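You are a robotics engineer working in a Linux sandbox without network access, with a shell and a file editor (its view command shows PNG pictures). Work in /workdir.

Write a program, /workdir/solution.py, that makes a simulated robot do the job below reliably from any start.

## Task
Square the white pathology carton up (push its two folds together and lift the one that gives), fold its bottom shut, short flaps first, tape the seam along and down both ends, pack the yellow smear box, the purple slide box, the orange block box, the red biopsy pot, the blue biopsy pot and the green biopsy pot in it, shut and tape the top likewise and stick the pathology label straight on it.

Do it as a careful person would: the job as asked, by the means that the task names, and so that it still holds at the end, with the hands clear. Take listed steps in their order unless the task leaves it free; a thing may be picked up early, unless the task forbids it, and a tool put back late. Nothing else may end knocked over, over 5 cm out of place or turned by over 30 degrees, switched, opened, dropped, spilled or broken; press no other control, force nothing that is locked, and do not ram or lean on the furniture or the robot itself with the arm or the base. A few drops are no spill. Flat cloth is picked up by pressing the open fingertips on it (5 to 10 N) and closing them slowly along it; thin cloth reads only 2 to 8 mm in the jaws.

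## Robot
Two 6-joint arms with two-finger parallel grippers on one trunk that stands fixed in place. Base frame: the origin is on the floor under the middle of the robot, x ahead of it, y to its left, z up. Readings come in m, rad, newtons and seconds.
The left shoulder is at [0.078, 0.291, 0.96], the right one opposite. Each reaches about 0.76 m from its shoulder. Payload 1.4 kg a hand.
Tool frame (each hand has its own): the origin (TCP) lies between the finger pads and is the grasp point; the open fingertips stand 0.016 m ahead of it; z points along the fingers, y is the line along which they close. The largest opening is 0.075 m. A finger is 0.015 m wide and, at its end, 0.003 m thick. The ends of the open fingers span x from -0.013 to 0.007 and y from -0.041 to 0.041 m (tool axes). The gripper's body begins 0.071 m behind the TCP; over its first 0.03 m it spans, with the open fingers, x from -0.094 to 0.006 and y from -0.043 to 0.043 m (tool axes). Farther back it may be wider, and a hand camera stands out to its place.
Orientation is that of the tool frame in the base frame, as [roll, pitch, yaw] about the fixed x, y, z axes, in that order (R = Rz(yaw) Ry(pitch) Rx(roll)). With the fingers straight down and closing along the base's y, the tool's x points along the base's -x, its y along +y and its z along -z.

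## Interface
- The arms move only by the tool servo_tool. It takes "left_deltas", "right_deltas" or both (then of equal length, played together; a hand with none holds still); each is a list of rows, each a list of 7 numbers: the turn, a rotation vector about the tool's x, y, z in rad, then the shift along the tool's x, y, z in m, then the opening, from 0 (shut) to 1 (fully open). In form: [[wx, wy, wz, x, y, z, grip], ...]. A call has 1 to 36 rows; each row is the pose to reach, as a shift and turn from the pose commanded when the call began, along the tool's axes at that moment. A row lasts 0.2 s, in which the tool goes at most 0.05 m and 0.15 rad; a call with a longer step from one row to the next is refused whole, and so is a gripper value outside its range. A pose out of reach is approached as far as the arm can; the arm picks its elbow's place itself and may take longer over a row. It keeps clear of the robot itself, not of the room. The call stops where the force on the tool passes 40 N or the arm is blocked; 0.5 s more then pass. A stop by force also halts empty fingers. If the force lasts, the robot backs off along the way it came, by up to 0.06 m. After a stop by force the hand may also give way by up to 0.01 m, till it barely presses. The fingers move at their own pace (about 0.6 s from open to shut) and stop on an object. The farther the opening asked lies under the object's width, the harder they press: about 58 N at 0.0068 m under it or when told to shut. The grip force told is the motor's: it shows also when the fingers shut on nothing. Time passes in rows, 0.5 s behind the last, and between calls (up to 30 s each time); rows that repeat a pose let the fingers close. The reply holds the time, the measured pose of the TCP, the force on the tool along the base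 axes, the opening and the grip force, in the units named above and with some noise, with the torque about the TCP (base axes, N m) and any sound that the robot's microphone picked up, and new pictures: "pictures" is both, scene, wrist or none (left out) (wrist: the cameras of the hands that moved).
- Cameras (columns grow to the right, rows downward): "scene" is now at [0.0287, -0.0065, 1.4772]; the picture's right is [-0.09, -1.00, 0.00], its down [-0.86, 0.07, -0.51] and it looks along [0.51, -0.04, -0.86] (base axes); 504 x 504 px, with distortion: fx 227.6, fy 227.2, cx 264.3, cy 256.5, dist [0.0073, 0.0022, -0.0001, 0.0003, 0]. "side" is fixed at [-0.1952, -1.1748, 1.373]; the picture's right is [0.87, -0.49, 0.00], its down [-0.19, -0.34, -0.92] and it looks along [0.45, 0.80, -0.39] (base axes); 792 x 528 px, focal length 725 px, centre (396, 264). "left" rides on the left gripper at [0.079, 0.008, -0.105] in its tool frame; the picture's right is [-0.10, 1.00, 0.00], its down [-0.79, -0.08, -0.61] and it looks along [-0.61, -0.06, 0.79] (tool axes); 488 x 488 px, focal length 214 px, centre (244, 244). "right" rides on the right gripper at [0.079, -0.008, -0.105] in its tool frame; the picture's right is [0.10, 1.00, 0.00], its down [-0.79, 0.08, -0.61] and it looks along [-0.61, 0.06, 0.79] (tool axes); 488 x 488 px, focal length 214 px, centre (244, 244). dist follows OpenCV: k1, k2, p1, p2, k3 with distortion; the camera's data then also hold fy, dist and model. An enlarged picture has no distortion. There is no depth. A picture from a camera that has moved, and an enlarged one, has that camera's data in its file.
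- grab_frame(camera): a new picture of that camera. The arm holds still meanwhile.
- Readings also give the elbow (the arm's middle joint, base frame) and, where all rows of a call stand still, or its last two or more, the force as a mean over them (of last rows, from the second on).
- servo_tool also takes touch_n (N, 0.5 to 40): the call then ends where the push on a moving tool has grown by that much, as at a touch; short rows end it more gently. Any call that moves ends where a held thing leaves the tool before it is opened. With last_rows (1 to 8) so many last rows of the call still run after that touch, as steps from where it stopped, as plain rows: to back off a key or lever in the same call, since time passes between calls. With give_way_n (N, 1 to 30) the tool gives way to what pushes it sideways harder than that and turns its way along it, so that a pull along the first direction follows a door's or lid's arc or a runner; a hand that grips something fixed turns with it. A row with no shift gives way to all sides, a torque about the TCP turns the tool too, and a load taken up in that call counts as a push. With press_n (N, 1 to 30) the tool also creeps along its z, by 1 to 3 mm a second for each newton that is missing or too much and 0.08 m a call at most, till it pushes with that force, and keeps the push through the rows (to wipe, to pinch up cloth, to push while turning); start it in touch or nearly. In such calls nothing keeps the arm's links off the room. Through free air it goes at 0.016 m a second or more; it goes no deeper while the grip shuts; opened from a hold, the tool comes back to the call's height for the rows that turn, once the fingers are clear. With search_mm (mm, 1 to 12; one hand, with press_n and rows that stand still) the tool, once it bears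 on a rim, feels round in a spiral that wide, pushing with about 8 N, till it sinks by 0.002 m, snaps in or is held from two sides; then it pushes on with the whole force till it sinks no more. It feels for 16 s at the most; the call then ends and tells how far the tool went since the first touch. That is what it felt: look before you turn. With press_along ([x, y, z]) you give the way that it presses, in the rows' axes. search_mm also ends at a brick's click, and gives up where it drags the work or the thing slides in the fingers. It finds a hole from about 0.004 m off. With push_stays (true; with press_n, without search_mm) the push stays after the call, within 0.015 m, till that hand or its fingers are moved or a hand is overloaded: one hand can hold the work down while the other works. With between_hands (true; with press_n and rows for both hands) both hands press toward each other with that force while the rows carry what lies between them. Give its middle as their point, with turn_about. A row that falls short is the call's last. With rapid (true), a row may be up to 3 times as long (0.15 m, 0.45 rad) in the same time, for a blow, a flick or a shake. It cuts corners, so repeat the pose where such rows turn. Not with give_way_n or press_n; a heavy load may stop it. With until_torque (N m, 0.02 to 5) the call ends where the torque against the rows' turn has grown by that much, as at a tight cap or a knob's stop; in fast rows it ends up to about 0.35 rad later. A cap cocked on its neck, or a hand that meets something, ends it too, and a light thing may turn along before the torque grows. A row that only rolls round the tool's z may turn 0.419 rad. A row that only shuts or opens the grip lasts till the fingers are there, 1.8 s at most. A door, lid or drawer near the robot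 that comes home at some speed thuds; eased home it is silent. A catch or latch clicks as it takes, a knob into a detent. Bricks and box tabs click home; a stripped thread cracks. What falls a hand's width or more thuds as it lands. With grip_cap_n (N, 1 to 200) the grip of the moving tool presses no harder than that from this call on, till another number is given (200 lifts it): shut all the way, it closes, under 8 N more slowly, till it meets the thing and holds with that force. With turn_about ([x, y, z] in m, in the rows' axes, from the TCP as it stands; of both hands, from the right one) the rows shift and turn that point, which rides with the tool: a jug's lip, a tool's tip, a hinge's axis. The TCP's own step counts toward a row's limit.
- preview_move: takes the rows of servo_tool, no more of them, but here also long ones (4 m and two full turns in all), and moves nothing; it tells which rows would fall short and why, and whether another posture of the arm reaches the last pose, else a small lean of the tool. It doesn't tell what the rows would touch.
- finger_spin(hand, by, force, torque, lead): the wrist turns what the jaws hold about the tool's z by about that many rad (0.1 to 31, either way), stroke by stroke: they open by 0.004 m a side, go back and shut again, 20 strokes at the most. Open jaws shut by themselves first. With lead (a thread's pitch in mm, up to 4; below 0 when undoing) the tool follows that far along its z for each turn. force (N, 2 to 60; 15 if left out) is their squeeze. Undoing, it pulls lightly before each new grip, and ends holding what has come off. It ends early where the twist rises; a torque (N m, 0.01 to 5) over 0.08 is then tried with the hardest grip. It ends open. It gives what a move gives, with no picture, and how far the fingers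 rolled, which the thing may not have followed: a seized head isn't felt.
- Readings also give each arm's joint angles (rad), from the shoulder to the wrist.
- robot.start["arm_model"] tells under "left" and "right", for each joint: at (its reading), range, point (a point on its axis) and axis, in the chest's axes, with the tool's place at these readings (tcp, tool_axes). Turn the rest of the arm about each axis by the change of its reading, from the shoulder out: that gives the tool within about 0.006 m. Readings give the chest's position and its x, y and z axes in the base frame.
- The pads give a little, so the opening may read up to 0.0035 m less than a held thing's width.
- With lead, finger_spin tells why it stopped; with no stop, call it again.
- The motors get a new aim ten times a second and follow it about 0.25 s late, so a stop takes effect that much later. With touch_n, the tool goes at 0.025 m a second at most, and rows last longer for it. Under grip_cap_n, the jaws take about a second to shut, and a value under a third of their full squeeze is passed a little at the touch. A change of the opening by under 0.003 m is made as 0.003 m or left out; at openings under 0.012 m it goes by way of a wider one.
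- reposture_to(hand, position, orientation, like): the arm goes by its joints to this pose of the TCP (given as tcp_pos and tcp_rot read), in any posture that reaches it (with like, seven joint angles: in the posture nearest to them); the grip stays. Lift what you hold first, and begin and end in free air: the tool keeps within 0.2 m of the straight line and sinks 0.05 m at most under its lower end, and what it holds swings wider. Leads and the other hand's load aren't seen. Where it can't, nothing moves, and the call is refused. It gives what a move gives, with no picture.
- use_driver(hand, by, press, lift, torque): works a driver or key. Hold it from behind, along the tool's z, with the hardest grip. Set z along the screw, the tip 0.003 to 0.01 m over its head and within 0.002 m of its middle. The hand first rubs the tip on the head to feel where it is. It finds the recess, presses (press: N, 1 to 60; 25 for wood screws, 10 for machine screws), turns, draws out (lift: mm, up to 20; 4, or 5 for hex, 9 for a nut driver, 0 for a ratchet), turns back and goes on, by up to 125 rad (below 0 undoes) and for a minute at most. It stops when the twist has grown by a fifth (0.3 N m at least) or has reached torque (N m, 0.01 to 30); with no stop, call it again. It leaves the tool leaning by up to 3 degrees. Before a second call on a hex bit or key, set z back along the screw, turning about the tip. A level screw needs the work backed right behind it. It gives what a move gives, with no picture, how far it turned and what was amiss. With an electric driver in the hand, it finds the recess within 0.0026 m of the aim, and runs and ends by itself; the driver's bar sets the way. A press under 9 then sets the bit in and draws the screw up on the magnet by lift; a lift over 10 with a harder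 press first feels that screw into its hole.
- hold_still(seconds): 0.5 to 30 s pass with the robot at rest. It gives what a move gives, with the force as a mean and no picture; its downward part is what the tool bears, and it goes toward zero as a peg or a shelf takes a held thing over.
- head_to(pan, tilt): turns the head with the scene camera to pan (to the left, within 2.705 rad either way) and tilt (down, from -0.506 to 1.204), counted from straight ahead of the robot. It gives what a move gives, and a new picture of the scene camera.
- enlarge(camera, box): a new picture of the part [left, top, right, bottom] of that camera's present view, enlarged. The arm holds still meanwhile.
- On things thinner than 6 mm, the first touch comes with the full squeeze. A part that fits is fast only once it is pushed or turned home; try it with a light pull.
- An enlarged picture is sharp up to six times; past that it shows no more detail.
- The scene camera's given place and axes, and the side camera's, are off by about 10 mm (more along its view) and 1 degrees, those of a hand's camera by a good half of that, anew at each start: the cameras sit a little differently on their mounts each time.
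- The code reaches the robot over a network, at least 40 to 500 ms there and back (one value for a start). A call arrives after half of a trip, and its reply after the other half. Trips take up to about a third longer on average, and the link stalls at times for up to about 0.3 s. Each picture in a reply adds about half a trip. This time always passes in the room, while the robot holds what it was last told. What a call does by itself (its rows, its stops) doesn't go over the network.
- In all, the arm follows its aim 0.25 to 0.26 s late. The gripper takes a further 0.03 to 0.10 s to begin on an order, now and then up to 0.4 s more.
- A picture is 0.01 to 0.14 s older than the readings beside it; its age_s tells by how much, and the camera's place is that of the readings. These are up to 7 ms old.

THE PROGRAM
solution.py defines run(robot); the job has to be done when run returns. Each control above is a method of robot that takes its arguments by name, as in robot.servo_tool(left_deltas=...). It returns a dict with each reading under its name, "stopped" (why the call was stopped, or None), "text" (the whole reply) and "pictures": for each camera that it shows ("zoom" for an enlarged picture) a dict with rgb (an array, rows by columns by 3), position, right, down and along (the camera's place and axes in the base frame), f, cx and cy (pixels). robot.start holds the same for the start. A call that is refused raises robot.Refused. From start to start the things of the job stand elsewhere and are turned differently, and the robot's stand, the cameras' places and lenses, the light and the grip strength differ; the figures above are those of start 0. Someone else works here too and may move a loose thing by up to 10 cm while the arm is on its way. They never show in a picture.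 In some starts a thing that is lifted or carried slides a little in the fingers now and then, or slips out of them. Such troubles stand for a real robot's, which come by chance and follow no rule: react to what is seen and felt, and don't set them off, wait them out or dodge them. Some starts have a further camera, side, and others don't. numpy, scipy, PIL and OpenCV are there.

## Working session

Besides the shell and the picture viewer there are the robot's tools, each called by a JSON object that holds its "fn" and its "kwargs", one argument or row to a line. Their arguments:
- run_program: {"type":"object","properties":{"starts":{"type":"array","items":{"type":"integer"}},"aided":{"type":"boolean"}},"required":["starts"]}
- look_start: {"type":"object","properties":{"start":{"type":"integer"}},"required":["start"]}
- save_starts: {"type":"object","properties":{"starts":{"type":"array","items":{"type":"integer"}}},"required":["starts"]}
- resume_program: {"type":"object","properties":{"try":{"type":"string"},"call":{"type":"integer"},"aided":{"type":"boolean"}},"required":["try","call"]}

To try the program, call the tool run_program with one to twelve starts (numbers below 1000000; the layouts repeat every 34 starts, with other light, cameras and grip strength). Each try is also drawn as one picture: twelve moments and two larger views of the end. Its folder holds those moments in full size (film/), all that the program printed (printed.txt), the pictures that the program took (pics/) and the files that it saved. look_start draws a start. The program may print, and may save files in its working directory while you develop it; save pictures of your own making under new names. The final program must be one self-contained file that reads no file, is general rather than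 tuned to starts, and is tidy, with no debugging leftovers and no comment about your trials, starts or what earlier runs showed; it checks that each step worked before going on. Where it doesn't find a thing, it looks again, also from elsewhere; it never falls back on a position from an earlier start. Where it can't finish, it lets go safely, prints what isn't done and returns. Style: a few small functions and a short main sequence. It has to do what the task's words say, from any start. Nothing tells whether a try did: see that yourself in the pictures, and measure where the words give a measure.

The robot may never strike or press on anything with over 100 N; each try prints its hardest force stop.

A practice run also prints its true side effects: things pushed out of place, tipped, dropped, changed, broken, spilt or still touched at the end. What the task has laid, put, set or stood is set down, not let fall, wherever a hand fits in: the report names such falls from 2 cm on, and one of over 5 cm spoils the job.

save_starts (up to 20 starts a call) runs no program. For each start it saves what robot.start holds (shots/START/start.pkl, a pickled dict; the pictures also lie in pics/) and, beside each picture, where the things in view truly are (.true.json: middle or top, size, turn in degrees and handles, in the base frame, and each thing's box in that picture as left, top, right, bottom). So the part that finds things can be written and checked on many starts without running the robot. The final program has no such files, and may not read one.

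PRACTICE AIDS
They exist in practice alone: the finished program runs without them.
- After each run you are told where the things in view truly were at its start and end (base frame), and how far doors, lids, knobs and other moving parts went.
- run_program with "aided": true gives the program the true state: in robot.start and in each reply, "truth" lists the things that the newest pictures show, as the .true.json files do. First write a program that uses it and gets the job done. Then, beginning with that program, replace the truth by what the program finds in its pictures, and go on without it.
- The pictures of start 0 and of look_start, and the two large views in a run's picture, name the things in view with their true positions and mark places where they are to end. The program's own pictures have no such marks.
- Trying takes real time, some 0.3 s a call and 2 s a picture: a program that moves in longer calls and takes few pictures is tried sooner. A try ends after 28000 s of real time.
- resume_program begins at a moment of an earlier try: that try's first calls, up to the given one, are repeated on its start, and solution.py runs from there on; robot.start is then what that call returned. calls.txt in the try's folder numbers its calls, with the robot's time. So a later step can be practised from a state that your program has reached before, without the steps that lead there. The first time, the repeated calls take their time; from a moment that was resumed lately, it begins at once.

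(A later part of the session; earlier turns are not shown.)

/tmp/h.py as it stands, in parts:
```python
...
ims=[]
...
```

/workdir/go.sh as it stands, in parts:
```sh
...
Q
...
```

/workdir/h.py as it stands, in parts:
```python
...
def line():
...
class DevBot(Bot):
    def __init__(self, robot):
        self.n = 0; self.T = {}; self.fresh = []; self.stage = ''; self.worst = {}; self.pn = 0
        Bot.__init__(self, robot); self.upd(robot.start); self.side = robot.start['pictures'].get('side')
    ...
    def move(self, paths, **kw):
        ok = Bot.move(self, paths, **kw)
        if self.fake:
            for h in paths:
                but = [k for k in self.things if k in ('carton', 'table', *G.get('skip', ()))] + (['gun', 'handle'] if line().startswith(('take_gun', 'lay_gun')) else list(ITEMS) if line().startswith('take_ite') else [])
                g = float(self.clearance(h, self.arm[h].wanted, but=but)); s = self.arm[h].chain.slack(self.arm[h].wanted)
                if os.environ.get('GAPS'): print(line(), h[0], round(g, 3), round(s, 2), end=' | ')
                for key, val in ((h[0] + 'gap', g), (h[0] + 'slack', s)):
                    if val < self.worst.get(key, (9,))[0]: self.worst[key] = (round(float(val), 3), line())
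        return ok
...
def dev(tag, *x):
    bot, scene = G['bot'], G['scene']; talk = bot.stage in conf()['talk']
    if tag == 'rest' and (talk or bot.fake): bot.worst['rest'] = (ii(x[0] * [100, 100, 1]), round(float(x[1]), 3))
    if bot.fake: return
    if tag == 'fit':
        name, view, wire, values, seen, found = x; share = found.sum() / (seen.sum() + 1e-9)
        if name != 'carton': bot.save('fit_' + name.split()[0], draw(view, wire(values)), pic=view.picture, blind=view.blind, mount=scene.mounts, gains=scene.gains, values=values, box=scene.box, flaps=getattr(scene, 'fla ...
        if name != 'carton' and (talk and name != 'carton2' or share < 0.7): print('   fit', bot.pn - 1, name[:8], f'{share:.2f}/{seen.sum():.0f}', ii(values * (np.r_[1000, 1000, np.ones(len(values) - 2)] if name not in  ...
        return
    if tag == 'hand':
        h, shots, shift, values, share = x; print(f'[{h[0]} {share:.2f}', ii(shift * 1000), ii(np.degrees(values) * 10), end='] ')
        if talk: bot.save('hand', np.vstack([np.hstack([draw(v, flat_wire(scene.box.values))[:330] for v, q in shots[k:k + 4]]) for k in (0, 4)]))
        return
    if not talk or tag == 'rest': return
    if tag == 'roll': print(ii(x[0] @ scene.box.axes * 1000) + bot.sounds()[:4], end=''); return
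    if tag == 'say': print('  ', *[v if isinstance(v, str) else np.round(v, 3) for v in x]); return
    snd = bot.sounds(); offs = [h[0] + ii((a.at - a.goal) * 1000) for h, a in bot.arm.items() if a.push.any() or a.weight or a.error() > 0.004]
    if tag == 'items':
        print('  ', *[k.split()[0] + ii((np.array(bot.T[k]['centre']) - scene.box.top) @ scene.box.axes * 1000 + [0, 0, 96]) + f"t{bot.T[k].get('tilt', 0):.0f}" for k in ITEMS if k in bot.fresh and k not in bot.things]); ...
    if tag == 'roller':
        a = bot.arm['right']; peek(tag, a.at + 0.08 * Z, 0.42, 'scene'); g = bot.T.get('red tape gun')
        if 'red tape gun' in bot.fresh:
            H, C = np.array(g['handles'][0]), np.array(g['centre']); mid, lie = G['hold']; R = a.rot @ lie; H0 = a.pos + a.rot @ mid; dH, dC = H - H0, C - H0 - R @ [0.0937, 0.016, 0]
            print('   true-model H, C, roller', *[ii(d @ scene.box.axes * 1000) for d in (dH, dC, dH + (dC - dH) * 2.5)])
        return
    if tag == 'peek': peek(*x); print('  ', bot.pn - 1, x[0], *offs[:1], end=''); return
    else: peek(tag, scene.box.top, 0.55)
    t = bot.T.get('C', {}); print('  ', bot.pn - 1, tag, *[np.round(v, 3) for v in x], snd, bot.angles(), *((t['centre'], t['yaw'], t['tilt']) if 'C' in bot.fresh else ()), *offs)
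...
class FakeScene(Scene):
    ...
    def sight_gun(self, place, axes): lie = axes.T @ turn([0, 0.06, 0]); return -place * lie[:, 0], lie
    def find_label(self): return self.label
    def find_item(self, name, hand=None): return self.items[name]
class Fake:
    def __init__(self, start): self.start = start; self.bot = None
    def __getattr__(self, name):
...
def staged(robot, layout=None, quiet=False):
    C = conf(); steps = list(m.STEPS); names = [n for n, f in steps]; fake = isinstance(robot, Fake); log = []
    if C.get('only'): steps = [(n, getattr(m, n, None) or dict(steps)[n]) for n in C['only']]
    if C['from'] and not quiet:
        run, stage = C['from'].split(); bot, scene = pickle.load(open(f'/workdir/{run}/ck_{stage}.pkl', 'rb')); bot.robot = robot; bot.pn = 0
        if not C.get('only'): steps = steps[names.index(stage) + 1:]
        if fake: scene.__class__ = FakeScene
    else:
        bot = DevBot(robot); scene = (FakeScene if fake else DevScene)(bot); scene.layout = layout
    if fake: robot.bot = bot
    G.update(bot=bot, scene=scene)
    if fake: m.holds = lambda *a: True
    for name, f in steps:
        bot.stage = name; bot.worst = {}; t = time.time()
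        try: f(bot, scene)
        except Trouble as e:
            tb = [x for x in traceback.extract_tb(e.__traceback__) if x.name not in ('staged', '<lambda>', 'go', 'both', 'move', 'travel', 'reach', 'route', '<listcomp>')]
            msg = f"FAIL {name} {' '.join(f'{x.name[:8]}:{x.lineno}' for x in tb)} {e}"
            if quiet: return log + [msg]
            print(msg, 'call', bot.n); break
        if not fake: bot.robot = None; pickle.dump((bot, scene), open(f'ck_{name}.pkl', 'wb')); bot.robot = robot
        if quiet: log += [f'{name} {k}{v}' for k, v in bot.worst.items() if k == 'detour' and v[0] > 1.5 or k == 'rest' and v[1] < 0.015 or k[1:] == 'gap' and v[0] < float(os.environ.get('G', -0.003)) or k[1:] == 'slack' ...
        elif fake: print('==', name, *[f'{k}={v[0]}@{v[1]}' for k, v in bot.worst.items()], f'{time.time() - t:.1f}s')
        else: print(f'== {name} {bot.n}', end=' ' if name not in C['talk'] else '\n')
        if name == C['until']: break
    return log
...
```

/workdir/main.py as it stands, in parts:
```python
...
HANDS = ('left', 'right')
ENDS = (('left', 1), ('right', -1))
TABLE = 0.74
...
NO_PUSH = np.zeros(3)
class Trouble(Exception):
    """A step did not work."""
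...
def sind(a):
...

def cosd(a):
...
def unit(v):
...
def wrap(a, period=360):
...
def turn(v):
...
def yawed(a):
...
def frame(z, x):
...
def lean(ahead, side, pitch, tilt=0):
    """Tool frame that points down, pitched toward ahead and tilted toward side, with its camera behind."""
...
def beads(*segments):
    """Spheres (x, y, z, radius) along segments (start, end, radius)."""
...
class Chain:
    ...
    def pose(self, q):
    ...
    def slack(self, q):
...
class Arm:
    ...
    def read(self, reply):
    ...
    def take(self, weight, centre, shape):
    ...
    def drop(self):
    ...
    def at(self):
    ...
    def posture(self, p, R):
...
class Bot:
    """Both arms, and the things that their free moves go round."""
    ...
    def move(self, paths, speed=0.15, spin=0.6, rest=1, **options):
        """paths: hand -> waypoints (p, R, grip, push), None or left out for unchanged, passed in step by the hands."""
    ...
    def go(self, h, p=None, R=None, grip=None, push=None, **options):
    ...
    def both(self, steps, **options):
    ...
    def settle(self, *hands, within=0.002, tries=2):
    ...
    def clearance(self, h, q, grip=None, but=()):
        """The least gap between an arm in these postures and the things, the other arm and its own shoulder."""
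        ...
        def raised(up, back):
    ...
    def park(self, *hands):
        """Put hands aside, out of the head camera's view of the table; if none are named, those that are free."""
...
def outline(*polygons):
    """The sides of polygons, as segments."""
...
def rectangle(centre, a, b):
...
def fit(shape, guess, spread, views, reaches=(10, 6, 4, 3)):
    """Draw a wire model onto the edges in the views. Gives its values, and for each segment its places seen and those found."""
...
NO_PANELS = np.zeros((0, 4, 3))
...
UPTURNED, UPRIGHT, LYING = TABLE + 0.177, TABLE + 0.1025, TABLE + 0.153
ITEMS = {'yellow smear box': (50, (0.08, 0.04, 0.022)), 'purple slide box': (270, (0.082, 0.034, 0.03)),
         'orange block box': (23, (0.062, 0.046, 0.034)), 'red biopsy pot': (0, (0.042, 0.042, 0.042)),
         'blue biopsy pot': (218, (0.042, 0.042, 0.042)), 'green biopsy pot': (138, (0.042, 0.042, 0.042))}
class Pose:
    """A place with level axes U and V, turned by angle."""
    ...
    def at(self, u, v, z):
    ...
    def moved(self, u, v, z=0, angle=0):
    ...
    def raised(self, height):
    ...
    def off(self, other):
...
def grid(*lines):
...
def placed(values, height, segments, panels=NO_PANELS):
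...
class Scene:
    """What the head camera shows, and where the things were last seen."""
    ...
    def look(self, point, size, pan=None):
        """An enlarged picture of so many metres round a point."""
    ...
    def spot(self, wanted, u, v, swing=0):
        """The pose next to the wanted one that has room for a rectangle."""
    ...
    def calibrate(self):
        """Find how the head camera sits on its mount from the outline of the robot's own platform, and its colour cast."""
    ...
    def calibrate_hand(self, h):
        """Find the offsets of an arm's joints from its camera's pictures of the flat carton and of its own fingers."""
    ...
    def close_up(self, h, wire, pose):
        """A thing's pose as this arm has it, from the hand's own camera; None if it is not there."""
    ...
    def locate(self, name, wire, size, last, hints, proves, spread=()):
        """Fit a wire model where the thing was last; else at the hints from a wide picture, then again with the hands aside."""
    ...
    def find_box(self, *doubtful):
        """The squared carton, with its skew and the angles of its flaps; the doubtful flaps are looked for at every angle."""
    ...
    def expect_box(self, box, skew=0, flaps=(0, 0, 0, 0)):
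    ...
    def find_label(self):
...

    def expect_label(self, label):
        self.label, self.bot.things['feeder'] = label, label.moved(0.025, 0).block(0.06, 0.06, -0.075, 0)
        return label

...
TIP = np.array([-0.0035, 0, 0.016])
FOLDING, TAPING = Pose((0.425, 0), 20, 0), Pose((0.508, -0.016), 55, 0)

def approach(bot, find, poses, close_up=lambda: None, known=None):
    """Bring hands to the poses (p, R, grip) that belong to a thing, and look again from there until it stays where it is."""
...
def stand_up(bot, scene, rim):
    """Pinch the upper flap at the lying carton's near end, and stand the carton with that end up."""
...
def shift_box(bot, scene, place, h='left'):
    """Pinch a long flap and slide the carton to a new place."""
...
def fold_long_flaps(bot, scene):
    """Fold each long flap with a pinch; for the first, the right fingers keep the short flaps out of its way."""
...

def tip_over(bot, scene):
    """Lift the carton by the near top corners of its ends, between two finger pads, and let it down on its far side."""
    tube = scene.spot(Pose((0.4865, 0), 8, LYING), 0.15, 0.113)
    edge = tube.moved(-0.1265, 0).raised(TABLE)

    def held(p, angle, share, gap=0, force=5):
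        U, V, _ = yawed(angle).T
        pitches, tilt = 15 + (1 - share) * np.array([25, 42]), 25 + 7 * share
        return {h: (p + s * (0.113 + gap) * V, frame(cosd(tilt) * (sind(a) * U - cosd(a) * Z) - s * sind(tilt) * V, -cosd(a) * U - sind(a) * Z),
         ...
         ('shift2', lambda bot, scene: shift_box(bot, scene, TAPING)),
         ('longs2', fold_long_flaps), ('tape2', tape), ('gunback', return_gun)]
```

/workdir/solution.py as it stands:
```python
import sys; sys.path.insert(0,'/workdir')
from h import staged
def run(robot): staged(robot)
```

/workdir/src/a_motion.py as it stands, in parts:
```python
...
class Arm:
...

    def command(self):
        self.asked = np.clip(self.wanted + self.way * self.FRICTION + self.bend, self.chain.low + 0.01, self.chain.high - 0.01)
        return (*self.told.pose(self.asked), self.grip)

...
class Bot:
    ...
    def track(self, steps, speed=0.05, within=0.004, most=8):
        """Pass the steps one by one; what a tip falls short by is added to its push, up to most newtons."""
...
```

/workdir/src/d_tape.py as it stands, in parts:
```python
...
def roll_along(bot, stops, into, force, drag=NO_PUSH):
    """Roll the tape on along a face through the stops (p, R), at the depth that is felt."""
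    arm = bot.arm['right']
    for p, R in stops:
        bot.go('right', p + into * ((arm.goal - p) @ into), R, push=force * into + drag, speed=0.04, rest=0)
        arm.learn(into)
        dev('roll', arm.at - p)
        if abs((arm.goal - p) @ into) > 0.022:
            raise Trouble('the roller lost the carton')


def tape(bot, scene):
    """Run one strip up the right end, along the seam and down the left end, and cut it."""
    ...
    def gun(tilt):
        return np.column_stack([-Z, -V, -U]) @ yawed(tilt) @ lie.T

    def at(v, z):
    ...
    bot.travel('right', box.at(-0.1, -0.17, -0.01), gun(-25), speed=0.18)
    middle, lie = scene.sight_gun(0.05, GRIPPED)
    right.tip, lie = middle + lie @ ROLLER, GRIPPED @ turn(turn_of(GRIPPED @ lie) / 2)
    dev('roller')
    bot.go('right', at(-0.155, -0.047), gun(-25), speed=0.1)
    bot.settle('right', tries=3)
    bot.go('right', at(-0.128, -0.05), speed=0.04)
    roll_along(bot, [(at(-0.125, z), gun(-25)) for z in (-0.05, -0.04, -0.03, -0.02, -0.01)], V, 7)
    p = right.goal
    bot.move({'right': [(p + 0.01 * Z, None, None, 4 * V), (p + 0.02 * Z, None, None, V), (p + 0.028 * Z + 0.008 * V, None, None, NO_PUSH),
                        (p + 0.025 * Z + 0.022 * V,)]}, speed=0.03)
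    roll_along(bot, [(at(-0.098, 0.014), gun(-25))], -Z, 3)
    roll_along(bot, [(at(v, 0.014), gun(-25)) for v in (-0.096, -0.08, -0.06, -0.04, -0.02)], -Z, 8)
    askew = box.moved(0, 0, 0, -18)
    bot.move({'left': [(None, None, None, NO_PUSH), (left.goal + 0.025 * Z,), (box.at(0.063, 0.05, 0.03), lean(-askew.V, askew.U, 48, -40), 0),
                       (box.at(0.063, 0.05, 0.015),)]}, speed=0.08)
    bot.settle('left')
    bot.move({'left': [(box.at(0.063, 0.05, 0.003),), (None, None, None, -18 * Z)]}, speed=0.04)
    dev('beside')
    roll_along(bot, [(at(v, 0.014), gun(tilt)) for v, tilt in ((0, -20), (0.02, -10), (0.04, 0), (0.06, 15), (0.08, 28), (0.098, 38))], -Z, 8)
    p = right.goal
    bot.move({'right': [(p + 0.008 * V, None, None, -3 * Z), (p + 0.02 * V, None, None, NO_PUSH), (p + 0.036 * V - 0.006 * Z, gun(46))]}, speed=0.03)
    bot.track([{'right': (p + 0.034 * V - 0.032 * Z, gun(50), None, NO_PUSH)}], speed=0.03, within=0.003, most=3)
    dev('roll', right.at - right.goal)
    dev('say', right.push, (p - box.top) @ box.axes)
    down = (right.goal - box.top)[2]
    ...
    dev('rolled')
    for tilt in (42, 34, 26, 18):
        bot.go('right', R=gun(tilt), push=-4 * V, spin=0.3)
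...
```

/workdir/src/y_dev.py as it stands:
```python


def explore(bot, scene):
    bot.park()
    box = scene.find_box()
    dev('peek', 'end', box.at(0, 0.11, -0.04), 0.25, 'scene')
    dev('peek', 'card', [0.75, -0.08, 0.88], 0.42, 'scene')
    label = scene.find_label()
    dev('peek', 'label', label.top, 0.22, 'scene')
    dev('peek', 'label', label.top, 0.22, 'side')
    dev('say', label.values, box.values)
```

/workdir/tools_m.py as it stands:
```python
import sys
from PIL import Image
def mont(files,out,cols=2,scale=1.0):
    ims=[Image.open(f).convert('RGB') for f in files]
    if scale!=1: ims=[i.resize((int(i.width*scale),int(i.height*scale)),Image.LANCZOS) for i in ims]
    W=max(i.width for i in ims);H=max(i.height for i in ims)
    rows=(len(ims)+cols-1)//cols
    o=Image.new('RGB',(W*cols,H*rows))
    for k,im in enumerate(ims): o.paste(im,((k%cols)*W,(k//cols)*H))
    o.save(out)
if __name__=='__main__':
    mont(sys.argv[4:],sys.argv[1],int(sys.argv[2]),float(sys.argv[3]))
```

```bash
cd /workdir; rm src/y_dev.py; cat > src/f_label.py <<'E'


# ---------------------------------------------------------------- the label

LABEL_U = -0.034


def label_grip(along, bend):
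    """Tool frame that pinches the end of a label, from its left a little, and bends that end up."""
    ahead, up = cosd(bend) * along - sind(bend) * Z, sind(bend) * along + cosd(bend) * Z
    z = cosd(20) * ahead - sind(20) * np.cross(Z, along)
    return frame(z, np.cross(up, z))


def take_label(bot, scene):
    """Pinch the label's free end, as flat as the arm can, and peel it off."""
    arm = bot.arm['right']

    def way_in(label):
        for bend in (40, 48, 56, 64, 72):
            R = label_grip(label.U, bend)
            p = label.at(0.014 * cosd(bend) + 0.018 * sind(bend) - 0.057, 0, 0.018 * cosd(bend) - 0.014 * sind(bend))
            way = [(p - back * R[:, 2] + up * Z, R, 0.8) for back, up in ((0.04, 0.03), (0.03, 0), (0, 0))]
            postures = [arm.posture(*pose[:2]) for pose in way + [(p + 0.13 * Z + 0.03 * label.U, R)]]
            if all(q is not None and arm.chain.slack(q) > 0.05 and bot.clearance('right', q, 0.8, ['feeder']) > 0.005 for q in postures):
                dev('say', 'bend', bend)
                return way
        raise Trouble('the label is out of reach')

    bot.park()
    arm.tip = TIP
    label = approach(bot, scene.find_label, lambda label: {'right': way_in(label)[0]}, lambda: scene.close_up('right', label_wire, scene.label))
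    bot.move({'right': way_in(label)[1:]}, speed=0.05)
    bot.settle('right')
    dev('peek', 'at', arm.at, 0.16, 'side')
    bot.go('right', grip=0.35, grip_cap_n=200)
    bot.go('right', arm.goal + 0.012 * Z, grip=0, rest=5)
    dev('peek', 'shut', arm.at, 0.16, 'side')
    bot.go('right', arm.goal + 0.118 * Z + 0.03 * label.U, speed=0.05)
    dev('peek', 'up', arm.at - 0.03 * Z, 0.2, 'side')
    arm.take(0, NO_PUSH, beads(*[(TIP + across, TIP + across + 0.1 * (yawed(0) @ [sind(20), 0, cosd(20)]), 0.015)
                                 for across in np.outer([-0.03, 0.03], [cosd(20), 0, -sind(20)])]))


def stick_label(bot, scene):
    """Set the label's far end on the near flap, lower the rest and draw the fingers out from under it."""
    arm = bot.arm['right']

    def laid(box, slope, up=0):
        return box.at(LABEL_U, 0.057 - 0.099 * cosd(slope), 0.004 + 0.099 * sind(slope) + up), label_grip(box.V, 45), 0

    box = approach(bot, scene.find_box, lambda box: {'right': laid(box, 52, 0.025)})
    shift, twist = scene.sight_label(arm.goal, box.V, 52)
    dev('say', shift, twist, str(bot.T['pathology label']))
    way = [(p - shift, turn(-twist) @ R) for p, R, _ in [laid(box, 52, 0.012)] + [laid(box, slope) for slope in (52, 40, 28, 16, 6)]]
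    bot.move({'right': way[:1]}, speed=0.05)
    bot.settle('right', within=0.0015, tries=3)
    bot.move({'right': way[1:]}, speed=0.03)
    dev('peek', 'laid', box.top, 0.3, 'side')
    arm.drop()
    bot.go('right', grip=0.25, rest=4)
    out = arm.goal - 0.035 * unit(arm.R[:, 2] * [1, 1, 0])
    bot.move({'right': [(out,), (out + 0.04 * Z,)]}, speed=0.04)
    bot.park()


def rub_label(bot, scene):
    """Press the label on in its middle, then rub it all over with the fingertips."""
    arm = bot.arm['left']
    arm.tip = TIP
    label = approach(bot, scene.find_stuck_label, lambda label: {'left': (label.at(0, 0, 0.03), lean(-label.U, -label.V, 30), 0)})
    bot.move({'left': [(label.at(0, 0, 0.002),), (None, None, None, -7 * Z)]}, speed=0.04)
    strokes = [(-0.05, 0), (0.05, 0)] + [(u * way, v) for v, way in ((0.026, 1), (0.009, -1), (-0.009, 1), (-0.026, -1)) for u in (0.05, -0.05)]
    bot.move({'left': [(label.at(u, v, 0.002),) for u, v in strokes]}, speed=0.04)
    dev('peek', 'rubbed', label.top, 0.3, 'side')
    bot.move({'left': [(None, None, None, NO_PUSH), (arm.goal + 0.05 * Z,)]}, speed=0.06)
    bot.park()
    if abs(wrap(scene.find_stuck_label().angle - scene.box.angle - 90)) > 5:
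        raise Trouble('the label is not straight')
    dev('say', str(bot.T['pathology label']))
E
python - <<'E'
s=open('src/b_scene.py').read()
s=s.replace('''    def expect_label(self, label):''','''    def sight_label(self, tip, along, slope):
        """By how much the label in the hand is shifted and turned from hanging straight from the tip at this slope."""
        axes = frame(cosd(slope) * along - sind(slope) * Z, np.cross(Z, along))
        side = np.array([(0.038, up, ahead) for ahead, up in ((-0.015, -0.0015), (0.023, 0.002), (0.061, 0.002), (0.099, 0))])
        rim = outline(np.vstack([side, side[::-1] * [-1, 1, 1]]))

        def wire(values):
            return tip + values[:3] + rim @ (turn(values[3:]) @ axes).T, NO_PANELS

        view = self.look(tip + 0.04 * axes[:, 2], 0.3)
        fits = [fit(wire, np.r_[shift, 0, 0, 0], [0.006] * 3 + [0.05] * 3, [view], (14, 9, 6, 4, 3)) for shift in grid(*[[-0.007, 0, 0.007]] * 2, [0])]
        values, seen, found = max(fits, key=lambda result: result[2].sum())
        dev('fit', 'held', view, wire, values, seen, found)
        if found.sum() < 0.7 * (seen.sum() + 4):
            raise Trouble('the label is not in the hand')
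        return values[:3], values[3:]

    def find_stuck_label(self):
        box = self.find_box()
        guess = box.moved(-0.034, 0, 0.0025, 90)

        def wire(values):
            return placed(values, guess.top[2], outline(rectangle((0, 0, 0), (0.057, 0, 0), (0, 0.038, 0))))

        values = self.locate('stuck label', wire, 0.25, guess.values, lambda view: [], lambda view, values, share: values if share > 0.6 else None)
        return Pose(values, values[2], guess.top[2])

    def expect_label(self, label):''')
open('src/b_scene.py','w').write(s)

s=open('src/c_job.py').read()
i=s.index('def tip_over')
s=s[:i]+'''def clasped(p, angle, share=0, gap=0, force=5):
    """Waypoints for a finger pad of each hand on the carton's two ends; share is how far the hands have turned for carrying it."""
    U, V, _ = yawed(angle).T
    pitches, tilt = 15 + (1 - share) * np.array([25, 42]), 25 + 7 * share
    return {h: (p + s * (0.113 + gap) * V, frame(cosd(tilt) * (sind(a) * U - cosd(a) * Z) - s * sind(tilt) * V, -cosd(a) * U - sind(a) * Z),
                1, -s * force * V) for (h, s), a in zip(ENDS, pitches)}


def clasp(bot, scene):
    """Take the shut carton between the hands by the near top corners of its ends. Gives the middle between them."""
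    bot.park()
    for h, s in ENDS:
        bot.arm[h].tip = np.array([-0.003, s * 0.0375, 0.016])
    box = approach(bot, scene.find_box, lambda box: clasped(box.at(-0.075, 0, -0.002), box.angle, 0, 0.018))
    grip = box.moved(-0.061, 0, -0.015)
    bot.both([clasped(grip.top, box.angle, 0, 0.012, 0)], speed=0.06)
    bot.settle()
    bot.both([clasped(grip.top, box.angle, 0, -0.003, 0), clasped(grip.top, box.angle)], speed=0.03)
    dev('squeezed')
    return grip


def unclasp(bot, p, angle, share):
    bot.both([clasped(p + up * Z, angle, share * part, gap, 0) for up, part, gap in ((0, 1, 0), (0, 1, 0.02), (0.06, 0.6, 0.04))], speed=0.08)


def tip_over(bot, scene):
    """Lift the carton by its near side, and let it down on its far side."""
    tube = scene.spot(Pose((0.4865, 0), 8, LYING), 0.15, 0.113)
    edge = tube.moved(-0.1265, 0).raised(TABLE)

    def corner(a):
        return edge.at(0.213 * sind(a - 40), 0, 0.213 * cosd(a - 40))

    grip = clasp(bot, scene)
    lift = [clasped(np.r_[(grip.top + (corner(54) - grip.top) * t)[:2], corner(min(54 * t, 40))[2] + 0.012], grip.angle + (edge.angle - grip.angle) * t, t)
            for t in np.linspace(0, 1, 7)[1:]]
    bot.both(lift, speed=0.05)
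    dev('hanging')
    bot.both([clasped(corner(a), edge.angle, 1) for a in range(54, 91, 9)], speed=0.05)
    dev('tipped')
    unclasp(bot, corner(90), edge.angle, 1)
    scene.expect_box(tube)
    bot.park()


def turn_box(bot, scene):
    """Slide the shut carton round to where the right hand can lay the label along it."""
    box = scene.spot(LABELLING.raised(UPRIGHT), 0.0765, 0.1115)
    grip, goal = clasp(bot, scene), box.moved(-0.061, 0, -0.015)
    bot.both([clasped(np.r_[values[:2], goal.top[2]], values[2]) for values in np.linspace(grip.values, goal.values, 6)[1:]], speed=0.05)
    dev('turned')
    unclasp(bot, goal.top, goal.angle, 0)
    scene.expect_box(box, 0, [90] * 4)
    bot.park()
'''
s=s.replace("FOLDING, TAPING = Pose((0.425, 0), 20, 0), Pose((0.508, -0.016), 55, 0)","FOLDING, TAPING, LABELLING = Pose((0.425, 0), 20, 0), Pose((0.508, -0.016), 55, 0), Pose((0.49, 0), 20, 0)")
open('src/c_job.py','w').write(s)
s=open('src/z_main.py').read()
s=s.replace("('gunback', return_gun)]","('gunback', return_gun),\n         ('turn', turn_box), ('peel', take_label), ('stick', stick_label), ('rub', rub_label)]")
open('src/z_main.py','w').write(s)
s=open('h.py').read()
s=s.replace("""    def find_label(self): return self.label
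""","""    def find_label(self): return self.label
    def sight_label(self, *a): return np.zeros(3), np.zeros(3)
    def find_stuck_label(self): return self.box.moved(-0.034, 0, 0.0025, 90)
""")
s=s.replace("""    if bot.fake: return
    if tag == 'fit':""","""    if tag == 'say' and x[0] == 'bend' and x[1] > 48 and bot.fake: bot.worst['bend'] = (x[1], '')
    if bot.fake: return
    if tag == 'fit':""").replace("if k == 'detour' and v[0] > 1.5 or","if k == 'bend' or k == 'detour' and v[0] > 2.5 or")
s=s.replace("list(ITEMS) if line().startswith('take_ite') else [])","list(ITEMS) if line().startswith('take_ite') else ['feeder'] if line().startswith('take_lab') else [])")
s=s.replace("self.n = 0; self.T = {};","self.n = 0; self.T = {'pathology label': {}};")
open('h.py','w').write(s)
s=open('src/f_label.py').read()
s=s.replace("0.1 * (yawed(0) @ [sind(20), 0, cosd(20)])","0.1 * np.array([sind(20), 0, cosd(20)])")
open('src/f_label.py','w').write(s)
E
./build.sh; python - <<'E'
from main import *
R=label_grip(np.array([1.,0,0]),40); print(R.T@[cosd(40),0,-sind(40)])
E
./go.sh "runs/097_start31 gunback" rub "turn,peel,stick,rub" 31
```

```text
[3.42020143e-01 1.97641201e-17 9.39692621e-01]
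== turn lgap=0.062@turn_box:1329 lslack=0.334@clasp:1294 rgap=0.033@clasp:1294 rslack=0.535@clasp:1294 0.3s
== peel rgap=0.042@take_lab:1598 rslack=0.774@take_lab:1598 0.1s
Traceback (most recent call last):
  File "/workdir/h.py", line 166, in <module>
    else: dry(int(sys.argv[1]) if len(sys.argv) > 1 else 31, False)
          ~~~^^^^^^^^^^^^^^^^^^^^^^^^^^^^^^^^^^^^^^^^^^^^^^^^^^^^^^
  File "/workdir/h.py", line 159, in dry
    return h.staged(h.Fake(pickle.load(open(f'/workdir/shots/{n}/start.pkl', 'rb'))), n, quiet)
           ~~~~~~~~^^^^^^^^^^^^^^^^^^^^^^^^^^^^^^^^^^^^^^^^^^^^^^^^^^^^^^^^^^^^^^^^^^^^^^^^^^^^
  File "/workdir/h.py", line 145, in staged
    try: f(bot, scene)
         ~^^^^^^^^^^^^
  File "/workdir/main.py", line 1619, in stick_label
    dev('say', shift, twist, str(bot.T['pathology label']))
    ~~~^^^^^^^^^^^^^^^^^^^^^^^^^^^^^^^^^^^^^^^^^^^^^^^^^^^^
  File "/workdir/h.py", line 69, in dev
    if tag == 'say' and x[0] == 'bend' and x[1] > 48 and bot.fake: bot.worst['bend'] = (x[1], '')
                        ^^^^^^^^^^^^^^
ValueError: The truth value of an array with more than one element is ambiguous. Use a.any() or a.all()
```

```bash
cd /workdir; sed -i "s/if tag == 'say' and x\[0\] == 'bend'/if tag == 'say' and str(x[0]) == 'bend'/" h.py; python - <<'E'
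s=open('src/d_tape.py').read()
s=s.replace("> 0.022:","> 0.03:")
s=s.replace("""    p = right.goal
    bot.move({'right': [(p + 0.008 * V, None, None, -3 * Z), (p + 0.02 * V, None, None, NO_PUSH), (p + 0.036 * V - 0.006 * Z, gun(46))]}, speed=0.03)
    bot.track([{'right': (p + 0.034 * V - 0.032 * Z, gun(50), None, NO_PUSH)}], speed=0.03, within=0.003, most=3)
""","""    p = right.goal
    steep = max(tilt for tilt in (46, 49, 52, 55, 58) if tilt == 46 or all(right.reaches(at(v, z), gun(tilt)) for v in (0.11, 0.13) for z in (-0.02, -0.06)))
    dev('say', 'steep', steep)
    bot.move({'right': [(p + 0.008 * V, None, None, -3 * Z), (p + 0.02 * V, None, None, NO_PUSH), (p + 0.036 * V - 0.006 * Z, gun(46))]}, speed=0.03)
    bot.track([{'right': (p + 0.034 * V - 0.032 * Z, gun(steep), None, NO_PUSH)}], speed=0.03, within=0.003, most=3)
""")
s=s.replace("gun(50)","gun(steep)").replace("for tilt in (42, 34, 26, 18):","for tilt in (44, 36, 28, 20):")
open('src/d_tape.py','w').write(s)
s=open('src/a_motion.py').read()
s=s.replace("""    def command(self):""","""    def reaches(self, p, R):
        q = self.posture(p, R)
        return q is not None and self.chain.slack(q) > 0.05

    def command(self):""")
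open('src/a_motion.py','w').write(s)
s=open('h.py').read()
s=s.replace("""    if bot.fake: return
    if tag == 'fit':""","""    if tag == 'say' and str(x[0]) == 'steep' and x[1] < 55 and bot.fake: bot.worst['bend'] = (x[1], 'steep')
    if bot.fake: return
    if tag == 'fit':""")
open('h.py','w').write(s)
E
./go.sh "runs/097_start31 longs2" rub "tape2,turn,peel,stick,rub" 31
```

```text
== tape2 detour=1.0@hold_shu:1269 lgap=0.042@tape:1468 lslack=0.546@tape:1480 rgap=0.028@roll_alo:1418 rslack=0.13@roll_alo:1418 0.6s
== gunback rgap=0.048@lay_gun:1378 rslack=0.777@lay_gun:1380 0.2s
== turn lgap=0.062@turn_box:1333 lslack=0.408@clasp:1298 rgap=0.037@clasp:1298 rslack=0.548@clasp:1298 0.2s
== peel rgap=0.042@take_lab:1604 rslack=0.774@take_lab:1604 0.1s
== stick rgap=0.181@stick_la:1632 rslack=0.788@stick_la:1634 0.1s
== rub lgap=0.164@rub_labe:1643 lslack=0.767@rub_labe:1647 0.1s
```

{"fn": "resume_program", "kwargs": {
  "try": "runs/097_start31",
  "call": 750,
  "aided": true
}}

```text
start 31: the program ran to its end; ended at 1639 s after 158 calls; force stops 0; side effects: lab label is still touched; picture: runs/102_start31/film.png
truly, at the start (base frame, m): white pathology carton middle [0.418, -0.034, 0.742], turned -77.0 degrees; yellow smear box middle [0.347, 0.215, 0.755], turned 24.0 degrees; white pathology carton inside top [0.375, -0.044, 0.818], turned -77.0 degrees; purple slide box middle [0.283, 0.373, 0.759], turned 25.0 degrees; orange block box middle [0.315, 0.294, 0.761], turned 18.0 degrees; red biopsy pot middle [0.371, 0.408, 0.765], turned 22.0 degrees; blue biopsy pot middle [0.403, 0.33, 0.765], turned 22.0 degrees; green biopsy pot middle [0.435, 0.251, 0.765], turned 22.0 degrees; pathology label middle [0.34, -0.571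, 0.815], turned -72.0 degrees; specimen tray middle [0.352, 0.309, 0.746], turned 22.0 degrees; white pathology carton left bottom flap middle [0.328, -0.019, 0.748], turned to 0.0 degrees (shut 90.0, open 0.0); white pathology carton front bottom flap middle [0.332, -0.054, 0.742], turned to 0.0 degrees (shut 90.0, open 0.0); white pathology carton left wall middle [0.41, 0.0, 0.748], turned to 2.0 degrees (shut 90.0, open 0.0); white pathology carton back bottom flap middle [0.366, -0.2, 0.751], turned to 0.0 degrees (shut 90.0, open 0.0); white pathology carton back wall middle [0.453, -0.18, 0.751], turned to 178.0 degrees (shut 90.0, open 0.0); white pathology carton left top flap middle [0.493, 0.02, 0.748], turned to 0.0 degrees (shut 90.0, open 0.0)
truly, at the end (base frame, m): white pathology carton middle [0.422, -0.028, 0.792], turned 109.0 degrees; white pathology carton inside top [0.494, -0.002, 0.748], turned 109.0 degrees; orange block box middle [0.441, 0.062, 0.764], turned 107.0 degrees; pathology label middle [0.453, 0.006, 0.918], turned 19.0 degrees; white pathology carton front top flap middle [0.458, -0.015, 0.843], turned to 90.2 degrees (shut 90.0, open 0.0); white pathology carton left top flap middle [0.518, -0.07, 0.839], turned to 90.0 degrees (shut 90.0, open 0.0); white pathology carton back top flap middle [0.53, 0.013, 0.843], turned to 90.3 degrees (shut 90.0, open 0.0); white pathology carton right top flap middle [0.47, 0.069, 0.839], turned to 90.0 degrees (shut 90.0, open 0.0); white pathology carton left wall middle [0.531, -0.106, 0.792], turned to 88.9 degrees (shut 90.0, open 0.0); white pathology carton back wall middle [0.566, 0.026, 0.792], turned to 91.1 degrees (shut 90.0, open 0.0); white pathology carton right wall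 middle [0.457, 0.105, 0.792], turned to 88.9 degrees (shut 90.0, open 0.0); white pathology carton front bottom flap middle [0.458, -0.015, 0.742], turned to 90.0 degrees (shut 90.0, open 0.0); white pathology carton back bottom flap middle [0.53, 0.013, 0.742], turned to 90.0 degrees (shut 90.0, open 0.0); specimen tray middle [0.352, 0.309, 0.746], turned 22.0 degrees; carton leaflet middle [0.83, -0.118, 0.873], turned -99.0 degrees; red tape gun middle [0.379, -0.378, 0.769], turned -8.0 degrees
truly, parts that move: white pathology carton left bottom flap turns from 90 (shut) to 0 (open) degrees: 0 at the start, 0 to 89.8 on the way, 89.7 at the end; white pathology carton front bottom flap turns from 90 (shut) to 0 (open) degrees: 0 at the start, 0 to 90 on the way, 90 at the end; white pathology carton left wall turns from 90 (shut) to 0 (open) degrees: 2 at the start, 2 to 89 on the way, 88.9 at the end; white pathology carton back bottom flap turns from 90 (shut) to 0 (open) degrees: 0 at the start, 0 to 90.1 on the way, 90 at the end; white pathology carton back wall turns from 90 (shut) to 0 (open) degrees: 178 at the start, 91 to 178 on the way, 91.1 at the end; white pathology carton left top flap turns from 90 (shut) to 0 (open) degrees: 0 at the start, -1.1 to 130 on the way, 90 at the end; disinfectant spray trigger turns from 0 (shut) to 22 (open) degrees: -0 at the start, -0 to -0 on the way, -0 at the end; white pathology carton right top flap turns from 90 (shut) to 0 (open) degrees: -1.3 at the start, -1.3 to 130 on the way, 90 at the end
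   2 held  bbf=90 btf=90 bw=91 ftf=90 ltf=90 lw=89 rtf=90 rw=89 [0.475, -0.092, 0.792] 147.0 90 l[-4 2 -9] r[-1 4 -8]
   fit 4 tape gun 0.81/150 [326 -376 57] 
   fit 5 close 0.93/148 [323 -375 56 -5] 
   fit 6 held 0.87/68 [4 0 2 -15 -7 -2] 
   true-model H, C, roller [0 -1 5] [0 0 6] [1 2 7]
[-7 -3 -36]rip[2 -1 10]rip,[2 -2 0][0 -2 -10][-1 -1 -5]rip[-7 7 -3]rip[0 -2 -6][3 -8 -6][0 -2 -6]rip[-1 0 -6]rip[-1 1 -6]rip   8 beside  bbf=90 btf=90 bw=91 ftf=90 ltf=90 lw=89 rtf=90 rw=89 [0.475, -0.092, 0.792] 147.0 90 l[-1 2 -3] r[-3 1 0]
[-2 2 -6]rip[0 6 -5]rip[-4 3 -5]rip[1 3 -3]rip[1 -7 -2][-2 -2 -2]rip   steep 55
[-1 -1 0]   [-1.626 -0.296 -2.503] [-0.     0.098  0.012]
[-3 -3 5][1 -17 -4]rip[3 -18 -5]rip[3 -18 4][3 -18 3]snap   NOTE 824 tape2 ['right hand out of reach, approached as far as the arm can: row 1 (row 1: joint 4 at its end (1 is at the shoulder); short by 0.008 m and 0.0 rad)']
[3 -18 13]   9 rolled  bbf=90 btf=90 bw=91 ftf=90 ltf=90 lw=89 rtf=90 rw=89 [0.476, -0.092, 0.792] 147.0 90 l[-3 3 -4] r[1 2 13]
   10 cut 44 rip bbf=90 btf=90 bw=91 ftf=90 ltf=90 lw=89 rtf=90 rw=89 [0.476, -0.092, 0.792] 147.0 90 l[-3 3 -4] r[5 9 11]
   11 cut 36 snap bbf=90 btf=90 bw=91 ftf=90 ltf=90 lw=89 rtf=90 rw=89 [0.476, -0.092, 0.792] 147.0 90 l[-3 3 -4] r[4 11 12]
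   12 taped  bbf=90 btf=90 bw=91 ftf=90 ltf=90 lw=89 rtf=90 rw=89 [0.476, -0.092, 0.792] 147.0 90 l[-3 3 -4] r[2 2 12]
== tape2 840
== gunback 859    fit 15 carton2 0.69/352 [514 -27 57 2 61 84 86 90] 
   17 squeezed  bbf=90 btf=90 bw=91 ftf=90 ltf=90 lw=89 rtf=90 rw=89 [0.475, -0.092, 0.792] 147.0 90 l[1 0 2] r[-1 -4 -12]
   18 turned  bbf=90 btf=90 bw=91 ftf=90 ltf=90 lw=89 rtf=90 rw=89 [0.422, -0.028, 0.792] 109.0 90 l[2 1 -2] r[-3 -2 -10]
== turn 882
   fit 19 label 0.99/121 [339 -570 18] 
   bend 40
   fit 20 close 0.86/113 [333 -571 17 -3] 
   bend 40
   bend 40
   bend 40
   21 at l[-2 -2 3]   22 shut l[-2 -2 3]   23 up l[-2 -1 4]== peel 898
   fit 26 held 0.00/0 [-7 -7 0 0 0 0] 
FAIL stick stick_la:1624 sight_la:965 the label is not in the hand call 908
```

```bash
cd /workdir; ls runs/102_start31/*.png | tr '\n' ' '; python tools_m.py v/a.png 3 0.7 runs/102_start31/p015*.png runs/102_start31/p009*.png runs/102_start31/p021*.png runs/102_start31/p022*.png runs/102_start31/p023*.png runs/102_start31/p026*.png
```

```text
runs/102_start31/film.png runs/102_start31/p000_fit_carton2.png runs/102_start31/p001_fit_carton2.png runs/102_start31/p002_held.png runs/102_start31/p003_fit_carton2.png runs/102_start31/p004_fit_tape.png runs/102_start31/p005_fit_close.png runs/102_start31/p006_fit_held.png runs/102_start31/p007_roller.png runs/102_start31/p008_beside.png runs/102_start31/p009_rolled.png runs/102_start31/p010_cut.png runs/102_start31/p011_cut.png runs/102_start31/p012_taped.png runs/102_start31/p013_fit_tape.png runs/102_start31/p014_fit_close.png runs/102_start31/p015_fit_carton2.png runs/102_start31/p016_fit_carton2.png runs/102_start31/p017_squeezed.png runs/102_start31/p018_turned.png runs/102_start31/p019_fit_label.png runs/102_start31/p020_fit_close.png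 runs/102_start31/p021_at.png runs/102_start31/p022_shut.png runs/102_start31/p023_up.png runs/102_start31/p024_fit_carton2.png runs/102_start31/p025_fit_carton2.png runs/102_start31/p026_fit_held.png 
```

View /workdir/v/a.png

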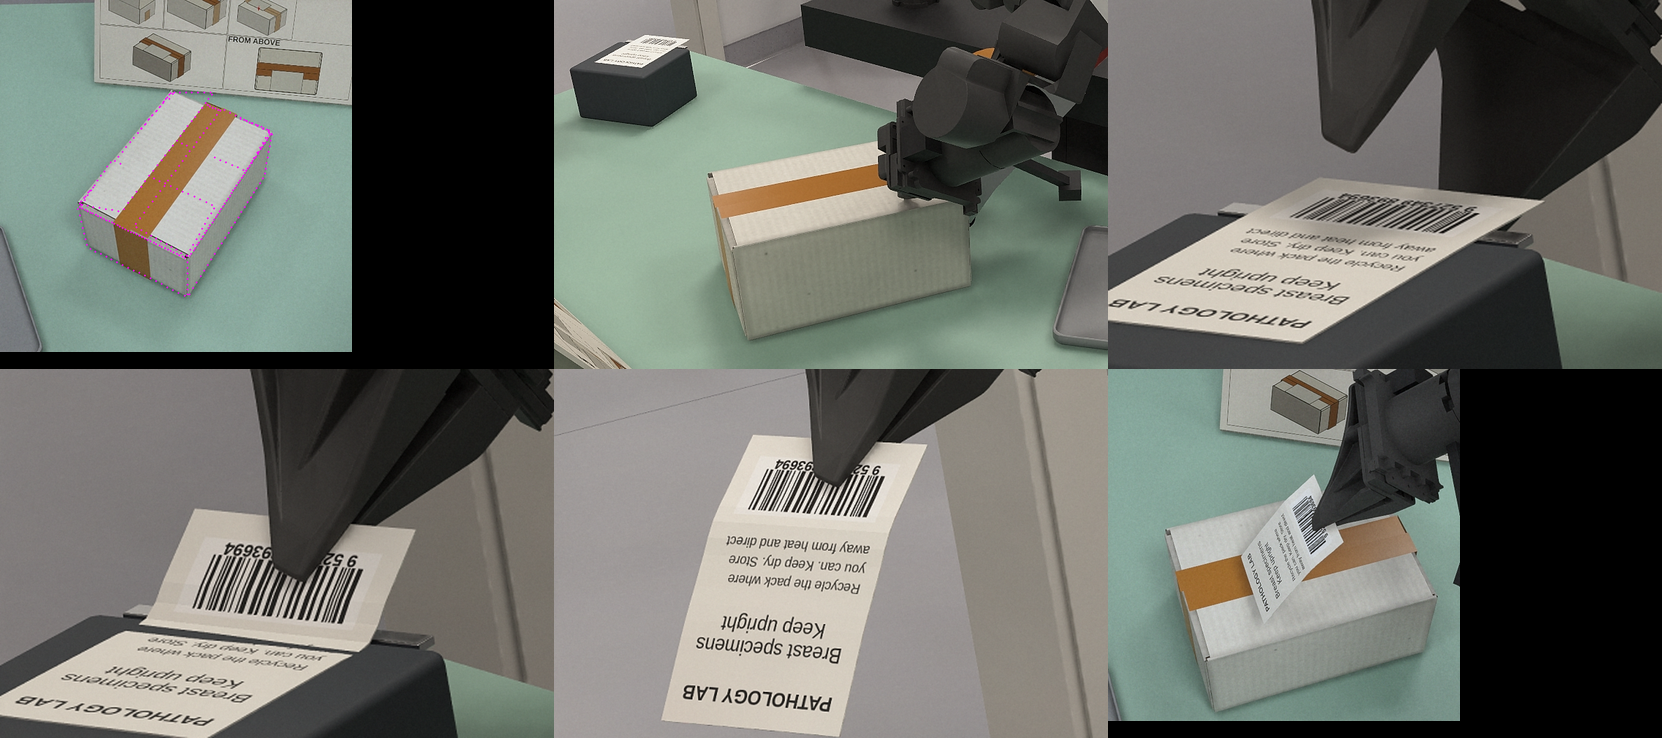

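```bash
cd /workdir; python - <<'E'
s=open('src/f_label.py').read()
s=s.replace("""    shift, twist = scene.sight_label(""","""    arm.drop()
    shift, twist = scene.sight_label(""").replace("""    arm.drop()
    bot.go('right', grip=0.25""","""    bot.go('right', grip=0.25""")
open('src/f_label.py','w').write(s)
s=open('src/d_tape.py').read()
s=s.replace("""        return np.column_stack([-Z, -V, -U]) @ yawed(tilt) @ lie.T
""","""        return turn(np.radians(np.interp(tilt, [38, 55], [0, 7])) * V) @ np.column_stack([-Z, -V, -U]) @ yawed(tilt) @ lie.T
""")
s=s.replace("(46, 49, 52, 55, 58) if tilt == 46","(46, 50, 54, 58, 62) if tilt == 46").replace("for z in (-0.02, -0.06)))","for z in (-0.02, -0.065)))")
s=s.replace("for tilt in (44, 36, 28, 20):","for tilt in (48, 40, 32, 24):")
open('src/d_tape.py','w').write(s)
E
cat > merge.sh <<'E'
#!/bin/bash
# writes the self-contained solution.py from src/
cd /workdir; cat src/[a-x]_*.py src/final.py | grep -v -E '^\s*dev\(' > solution.py; python -m pyflakes solution.py 2>/dev/null; python -c "import solution"; wc -l solution.py
E
chmod +x merge.sh; cat build.sh
cat > src/final.py <<'E'


# ---------------------------------------------------------------- the job

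def survey(bot, scene):
    bot.park()
    scene.calibrate()
    scene.survey()
    for h in HANDS:
        scene.calibrate_hand(h)


def shut_and_tape(bot, scene):
    shift_box(bot, scene, TAPING)
    fold_long_flaps(bot, scene)
    tape(bot, scene)


JOB = [('finding the things', [survey]),
       ('squaring the carton up', [slide_flat, square_up, lambda bot, scene: stand_up(bot, scene, UPTURNED)]),
       ('shutting and taping the bottom', [fold_short_flaps, turn_gun, shut_and_tape]),
       ('packing', [tip_over, lambda bot, scene: stand_up(bot, scene, UPRIGHT), pack]),
       ('shutting and taping the top', [fold_short_flaps, shut_and_tape, return_gun]),
       ('labelling', [turn_box, take_label, stick_label, rub_label])]


def run(robot):
    bot = Bot(robot)
    scene = Scene(bot)
    for k, (_, steps) in enumerate(JOB):
        try:
            for step in steps:
                step(bot, scene)
        except (Trouble, robot.Refused) as trouble:
            print(f'Stopped: {trouble}. Not done:', ', '.join(name for name, _ in JOB[k:]))
            return
E
./go.sh "runs/097_start31 longs2" rub "tape2,stick,rub" 31
```

```text
#!/bin/bash
cat /workdir/src/[a-z]_*.py > /workdir/main.py
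== tape2 detour=1.0@hold_shu:1269 lgap=0.038@tape:1468 lslack=0.546@tape:1480 rgap=0.028@roll_alo:1418 rslack=0.22@lay_gun:1380 0.7s
== gunback rgap=0.048@lay_gun:1378 rslack=0.777@lay_gun:1380 0.2s
== turn lgap=0.062@turn_box:1333 lslack=0.408@clasp:1298 rgap=0.037@clasp:1298 rslack=0.548@clasp:1298 0.2s
== peel rgap=0.042@take_lab:1604 rslack=0.774@take_lab:1604 0.1s
== stick rgap=0.181@stick_la:1632 rslack=0.788@stick_la:1634 0.1s
== rub lgap=0.164@rub_labe:1643 lslack=0.767@rub_labe:1647 0.1s
```

{"fn": "resume_program", "kwargs": {
  "try": "runs/097_start31",
  "call": 750,
  "aided": true
}}

```text
start 31: the program ran to its end; ended at 1452 s after 52 calls; force stops 0; side effects: none; picture: runs/103_start31/film.png
truly, at the start (base frame, m): white pathology carton middle [0.418, -0.034, 0.742], turned -77.0 degrees; yellow smear box middle [0.347, 0.215, 0.755], turned 24.0 degrees; white pathology carton inside top [0.375, -0.044, 0.818], turned -77.0 degrees; purple slide box middle [0.283, 0.373, 0.759], turned 25.0 degrees; orange block box middle [0.315, 0.294, 0.761], turned 18.0 degrees; red biopsy pot middle [0.371, 0.408, 0.765], turned 22.0 degrees; blue biopsy pot middle [0.403, 0.33, 0.765], turned 22.0 degrees; green biopsy pot middle [0.435, 0.251, 0.765], turned 22.0 degrees; pathology label middle [0.34, -0.571, 0.815], turned -72.0 degrees; specimen tray middle [0.352, 0.309, 0.746], turned 22.0 degrees; white pathology carton left bottom flap middle [0.328, -0.019, 0.748], turned to 0.0 degrees (shut 90.0, open 0.0); white pathology carton front bottom flap middle [0.332, -0.054, 0.742], turned to 0.0 degrees (shut 90.0, open 0.0); white pathology carton left wall middle [0.41, 0.0, 0.748], turned to 2.0 degrees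 (shut 90.0, open 0.0); white pathology carton back bottom flap middle [0.366, -0.2, 0.751], turned to 0.0 degrees (shut 90.0, open 0.0); white pathology carton back wall middle [0.453, -0.18, 0.751], turned to 178.0 degrees (shut 90.0, open 0.0); white pathology carton left top flap middle [0.493, 0.02, 0.748], turned to 0.0 degrees (shut 90.0, open 0.0)
truly, at the end (base frame, m): white pathology carton middle [0.497, -0.038, 0.793], turned 118.0 degrees; yellow smear box middle [0.532, -0.023, 0.757], turned 121.0 degrees; white pathology carton inside top [0.565, -0.002, 0.748], turned 118.0 degrees; purple slide box middle [0.618, 0.022, 0.76], turned 118.0 degrees; orange block box middle [0.499, 0.046, 0.764], turned 123.0 degrees; red biopsy pot middle [0.583, 0.077, 0.768], turned 132.0 degrees; blue biopsy pot middle [0.644, -0.037, 0.768], turned -58.0 degrees; green biopsy pot middle [0.604, -0.051, 0.768], turned -26.0 degrees; pathology label middle [0.34, -0.571, 0.815], turned -72.0 degrees; white pathology carton front top flap middle [0.512, -0.03, 0.877], turned to 26.9 degrees (shut 90.0, open 0.0); white pathology carton right top flap middle [0.53, 0.064, 0.841], turned to 86.6 degrees (shut 90.0, open 0.0); white pathology carton back top flap middle [0.61, 0.024, 0.873], turned to 39.2 degrees (shut 90.0, open 0.0); white pathology carton right wall middle [0.512, 0.098, 0.792], turned to 89.2 degrees (shut 90.0, open 0.0); white pathology carton left top flap middle [0.598, -0.066, 0.842], turned to 85.1 degrees (shut 90.0, open 0.0); white pathology carton back wall middle [0.632, 0.036, 0.792], turned to 90.8 degrees (shut 90.0, open 0.0); white pathology carton front bottom flap middle [0.53, -0.02, 0.742], turned to 89.9 degrees (shut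 90.0, open 0.0)
truly, parts that move: white pathology carton left bottom flap turns from 90 (shut) to 0 (open) degrees: 0 at the start, 0 to 149.9 on the way, 89.7 at the end; white pathology carton front bottom flap turns from 90 (shut) to 0 (open) degrees: 0 at the start, -1.1 to 90.3 on the way, 89.9 at the end; white pathology carton left wall turns from 90 (shut) to 0 (open) degrees: 2 at the start, 2 to 135 on the way, 88.8 at the end; white pathology carton back bottom flap turns from 90 (shut) to 0 (open) degrees: 0 at the start, -14 to 90.3 on the way, 89.9 at the end; white pathology carton back wall turns from 90 (shut) to 0 (open) degrees: 178 at the start, 45 to 178 on the way, 90.8 at the end; white pathology carton left top flap turns from 90 (shut) to 0 (open) degrees: 0 at the start, -5.9 to 130 on the way, 85.1 at the end; white pathology carton front top flap turns from 90 (shut) to 0 (open) degrees: 0 at the start, -10.4 to 49.1 on the way, 26.9 at the end; white pathology carton back top flap turns from 90 (shut) to 0 (open) degrees: 0 at the start, -0.9 to 70.5 on the way, 39.2 at the end
   2 held  btf=40 bw=91 fbf=90 ftf=27 ltf=85 rtf=95 rw=89 [0.457, -0.071, 0.792] 130.0 90 l[-28 -8 -13] r[-1 5 -7]
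   6 held  bbf=90 btf=40 bw=91 fbf=90 ftf=30 rtf=112 rw=89 [0.469, -0.052, 0.792] 122.0 90 l[-31 1 -20] r[-2 5 -7]
   10 held  btf=40 bw=91 fbf=90 ftf=28 ltf=85 rtf=97 rw=89 [0.483, -0.041, 0.792] 118.0 90 l[-31 -8 -13] r[-3 6 -7]
FAIL tape2 tape:1429 hold_shu:1280 the long flaps do not shut call 802
```

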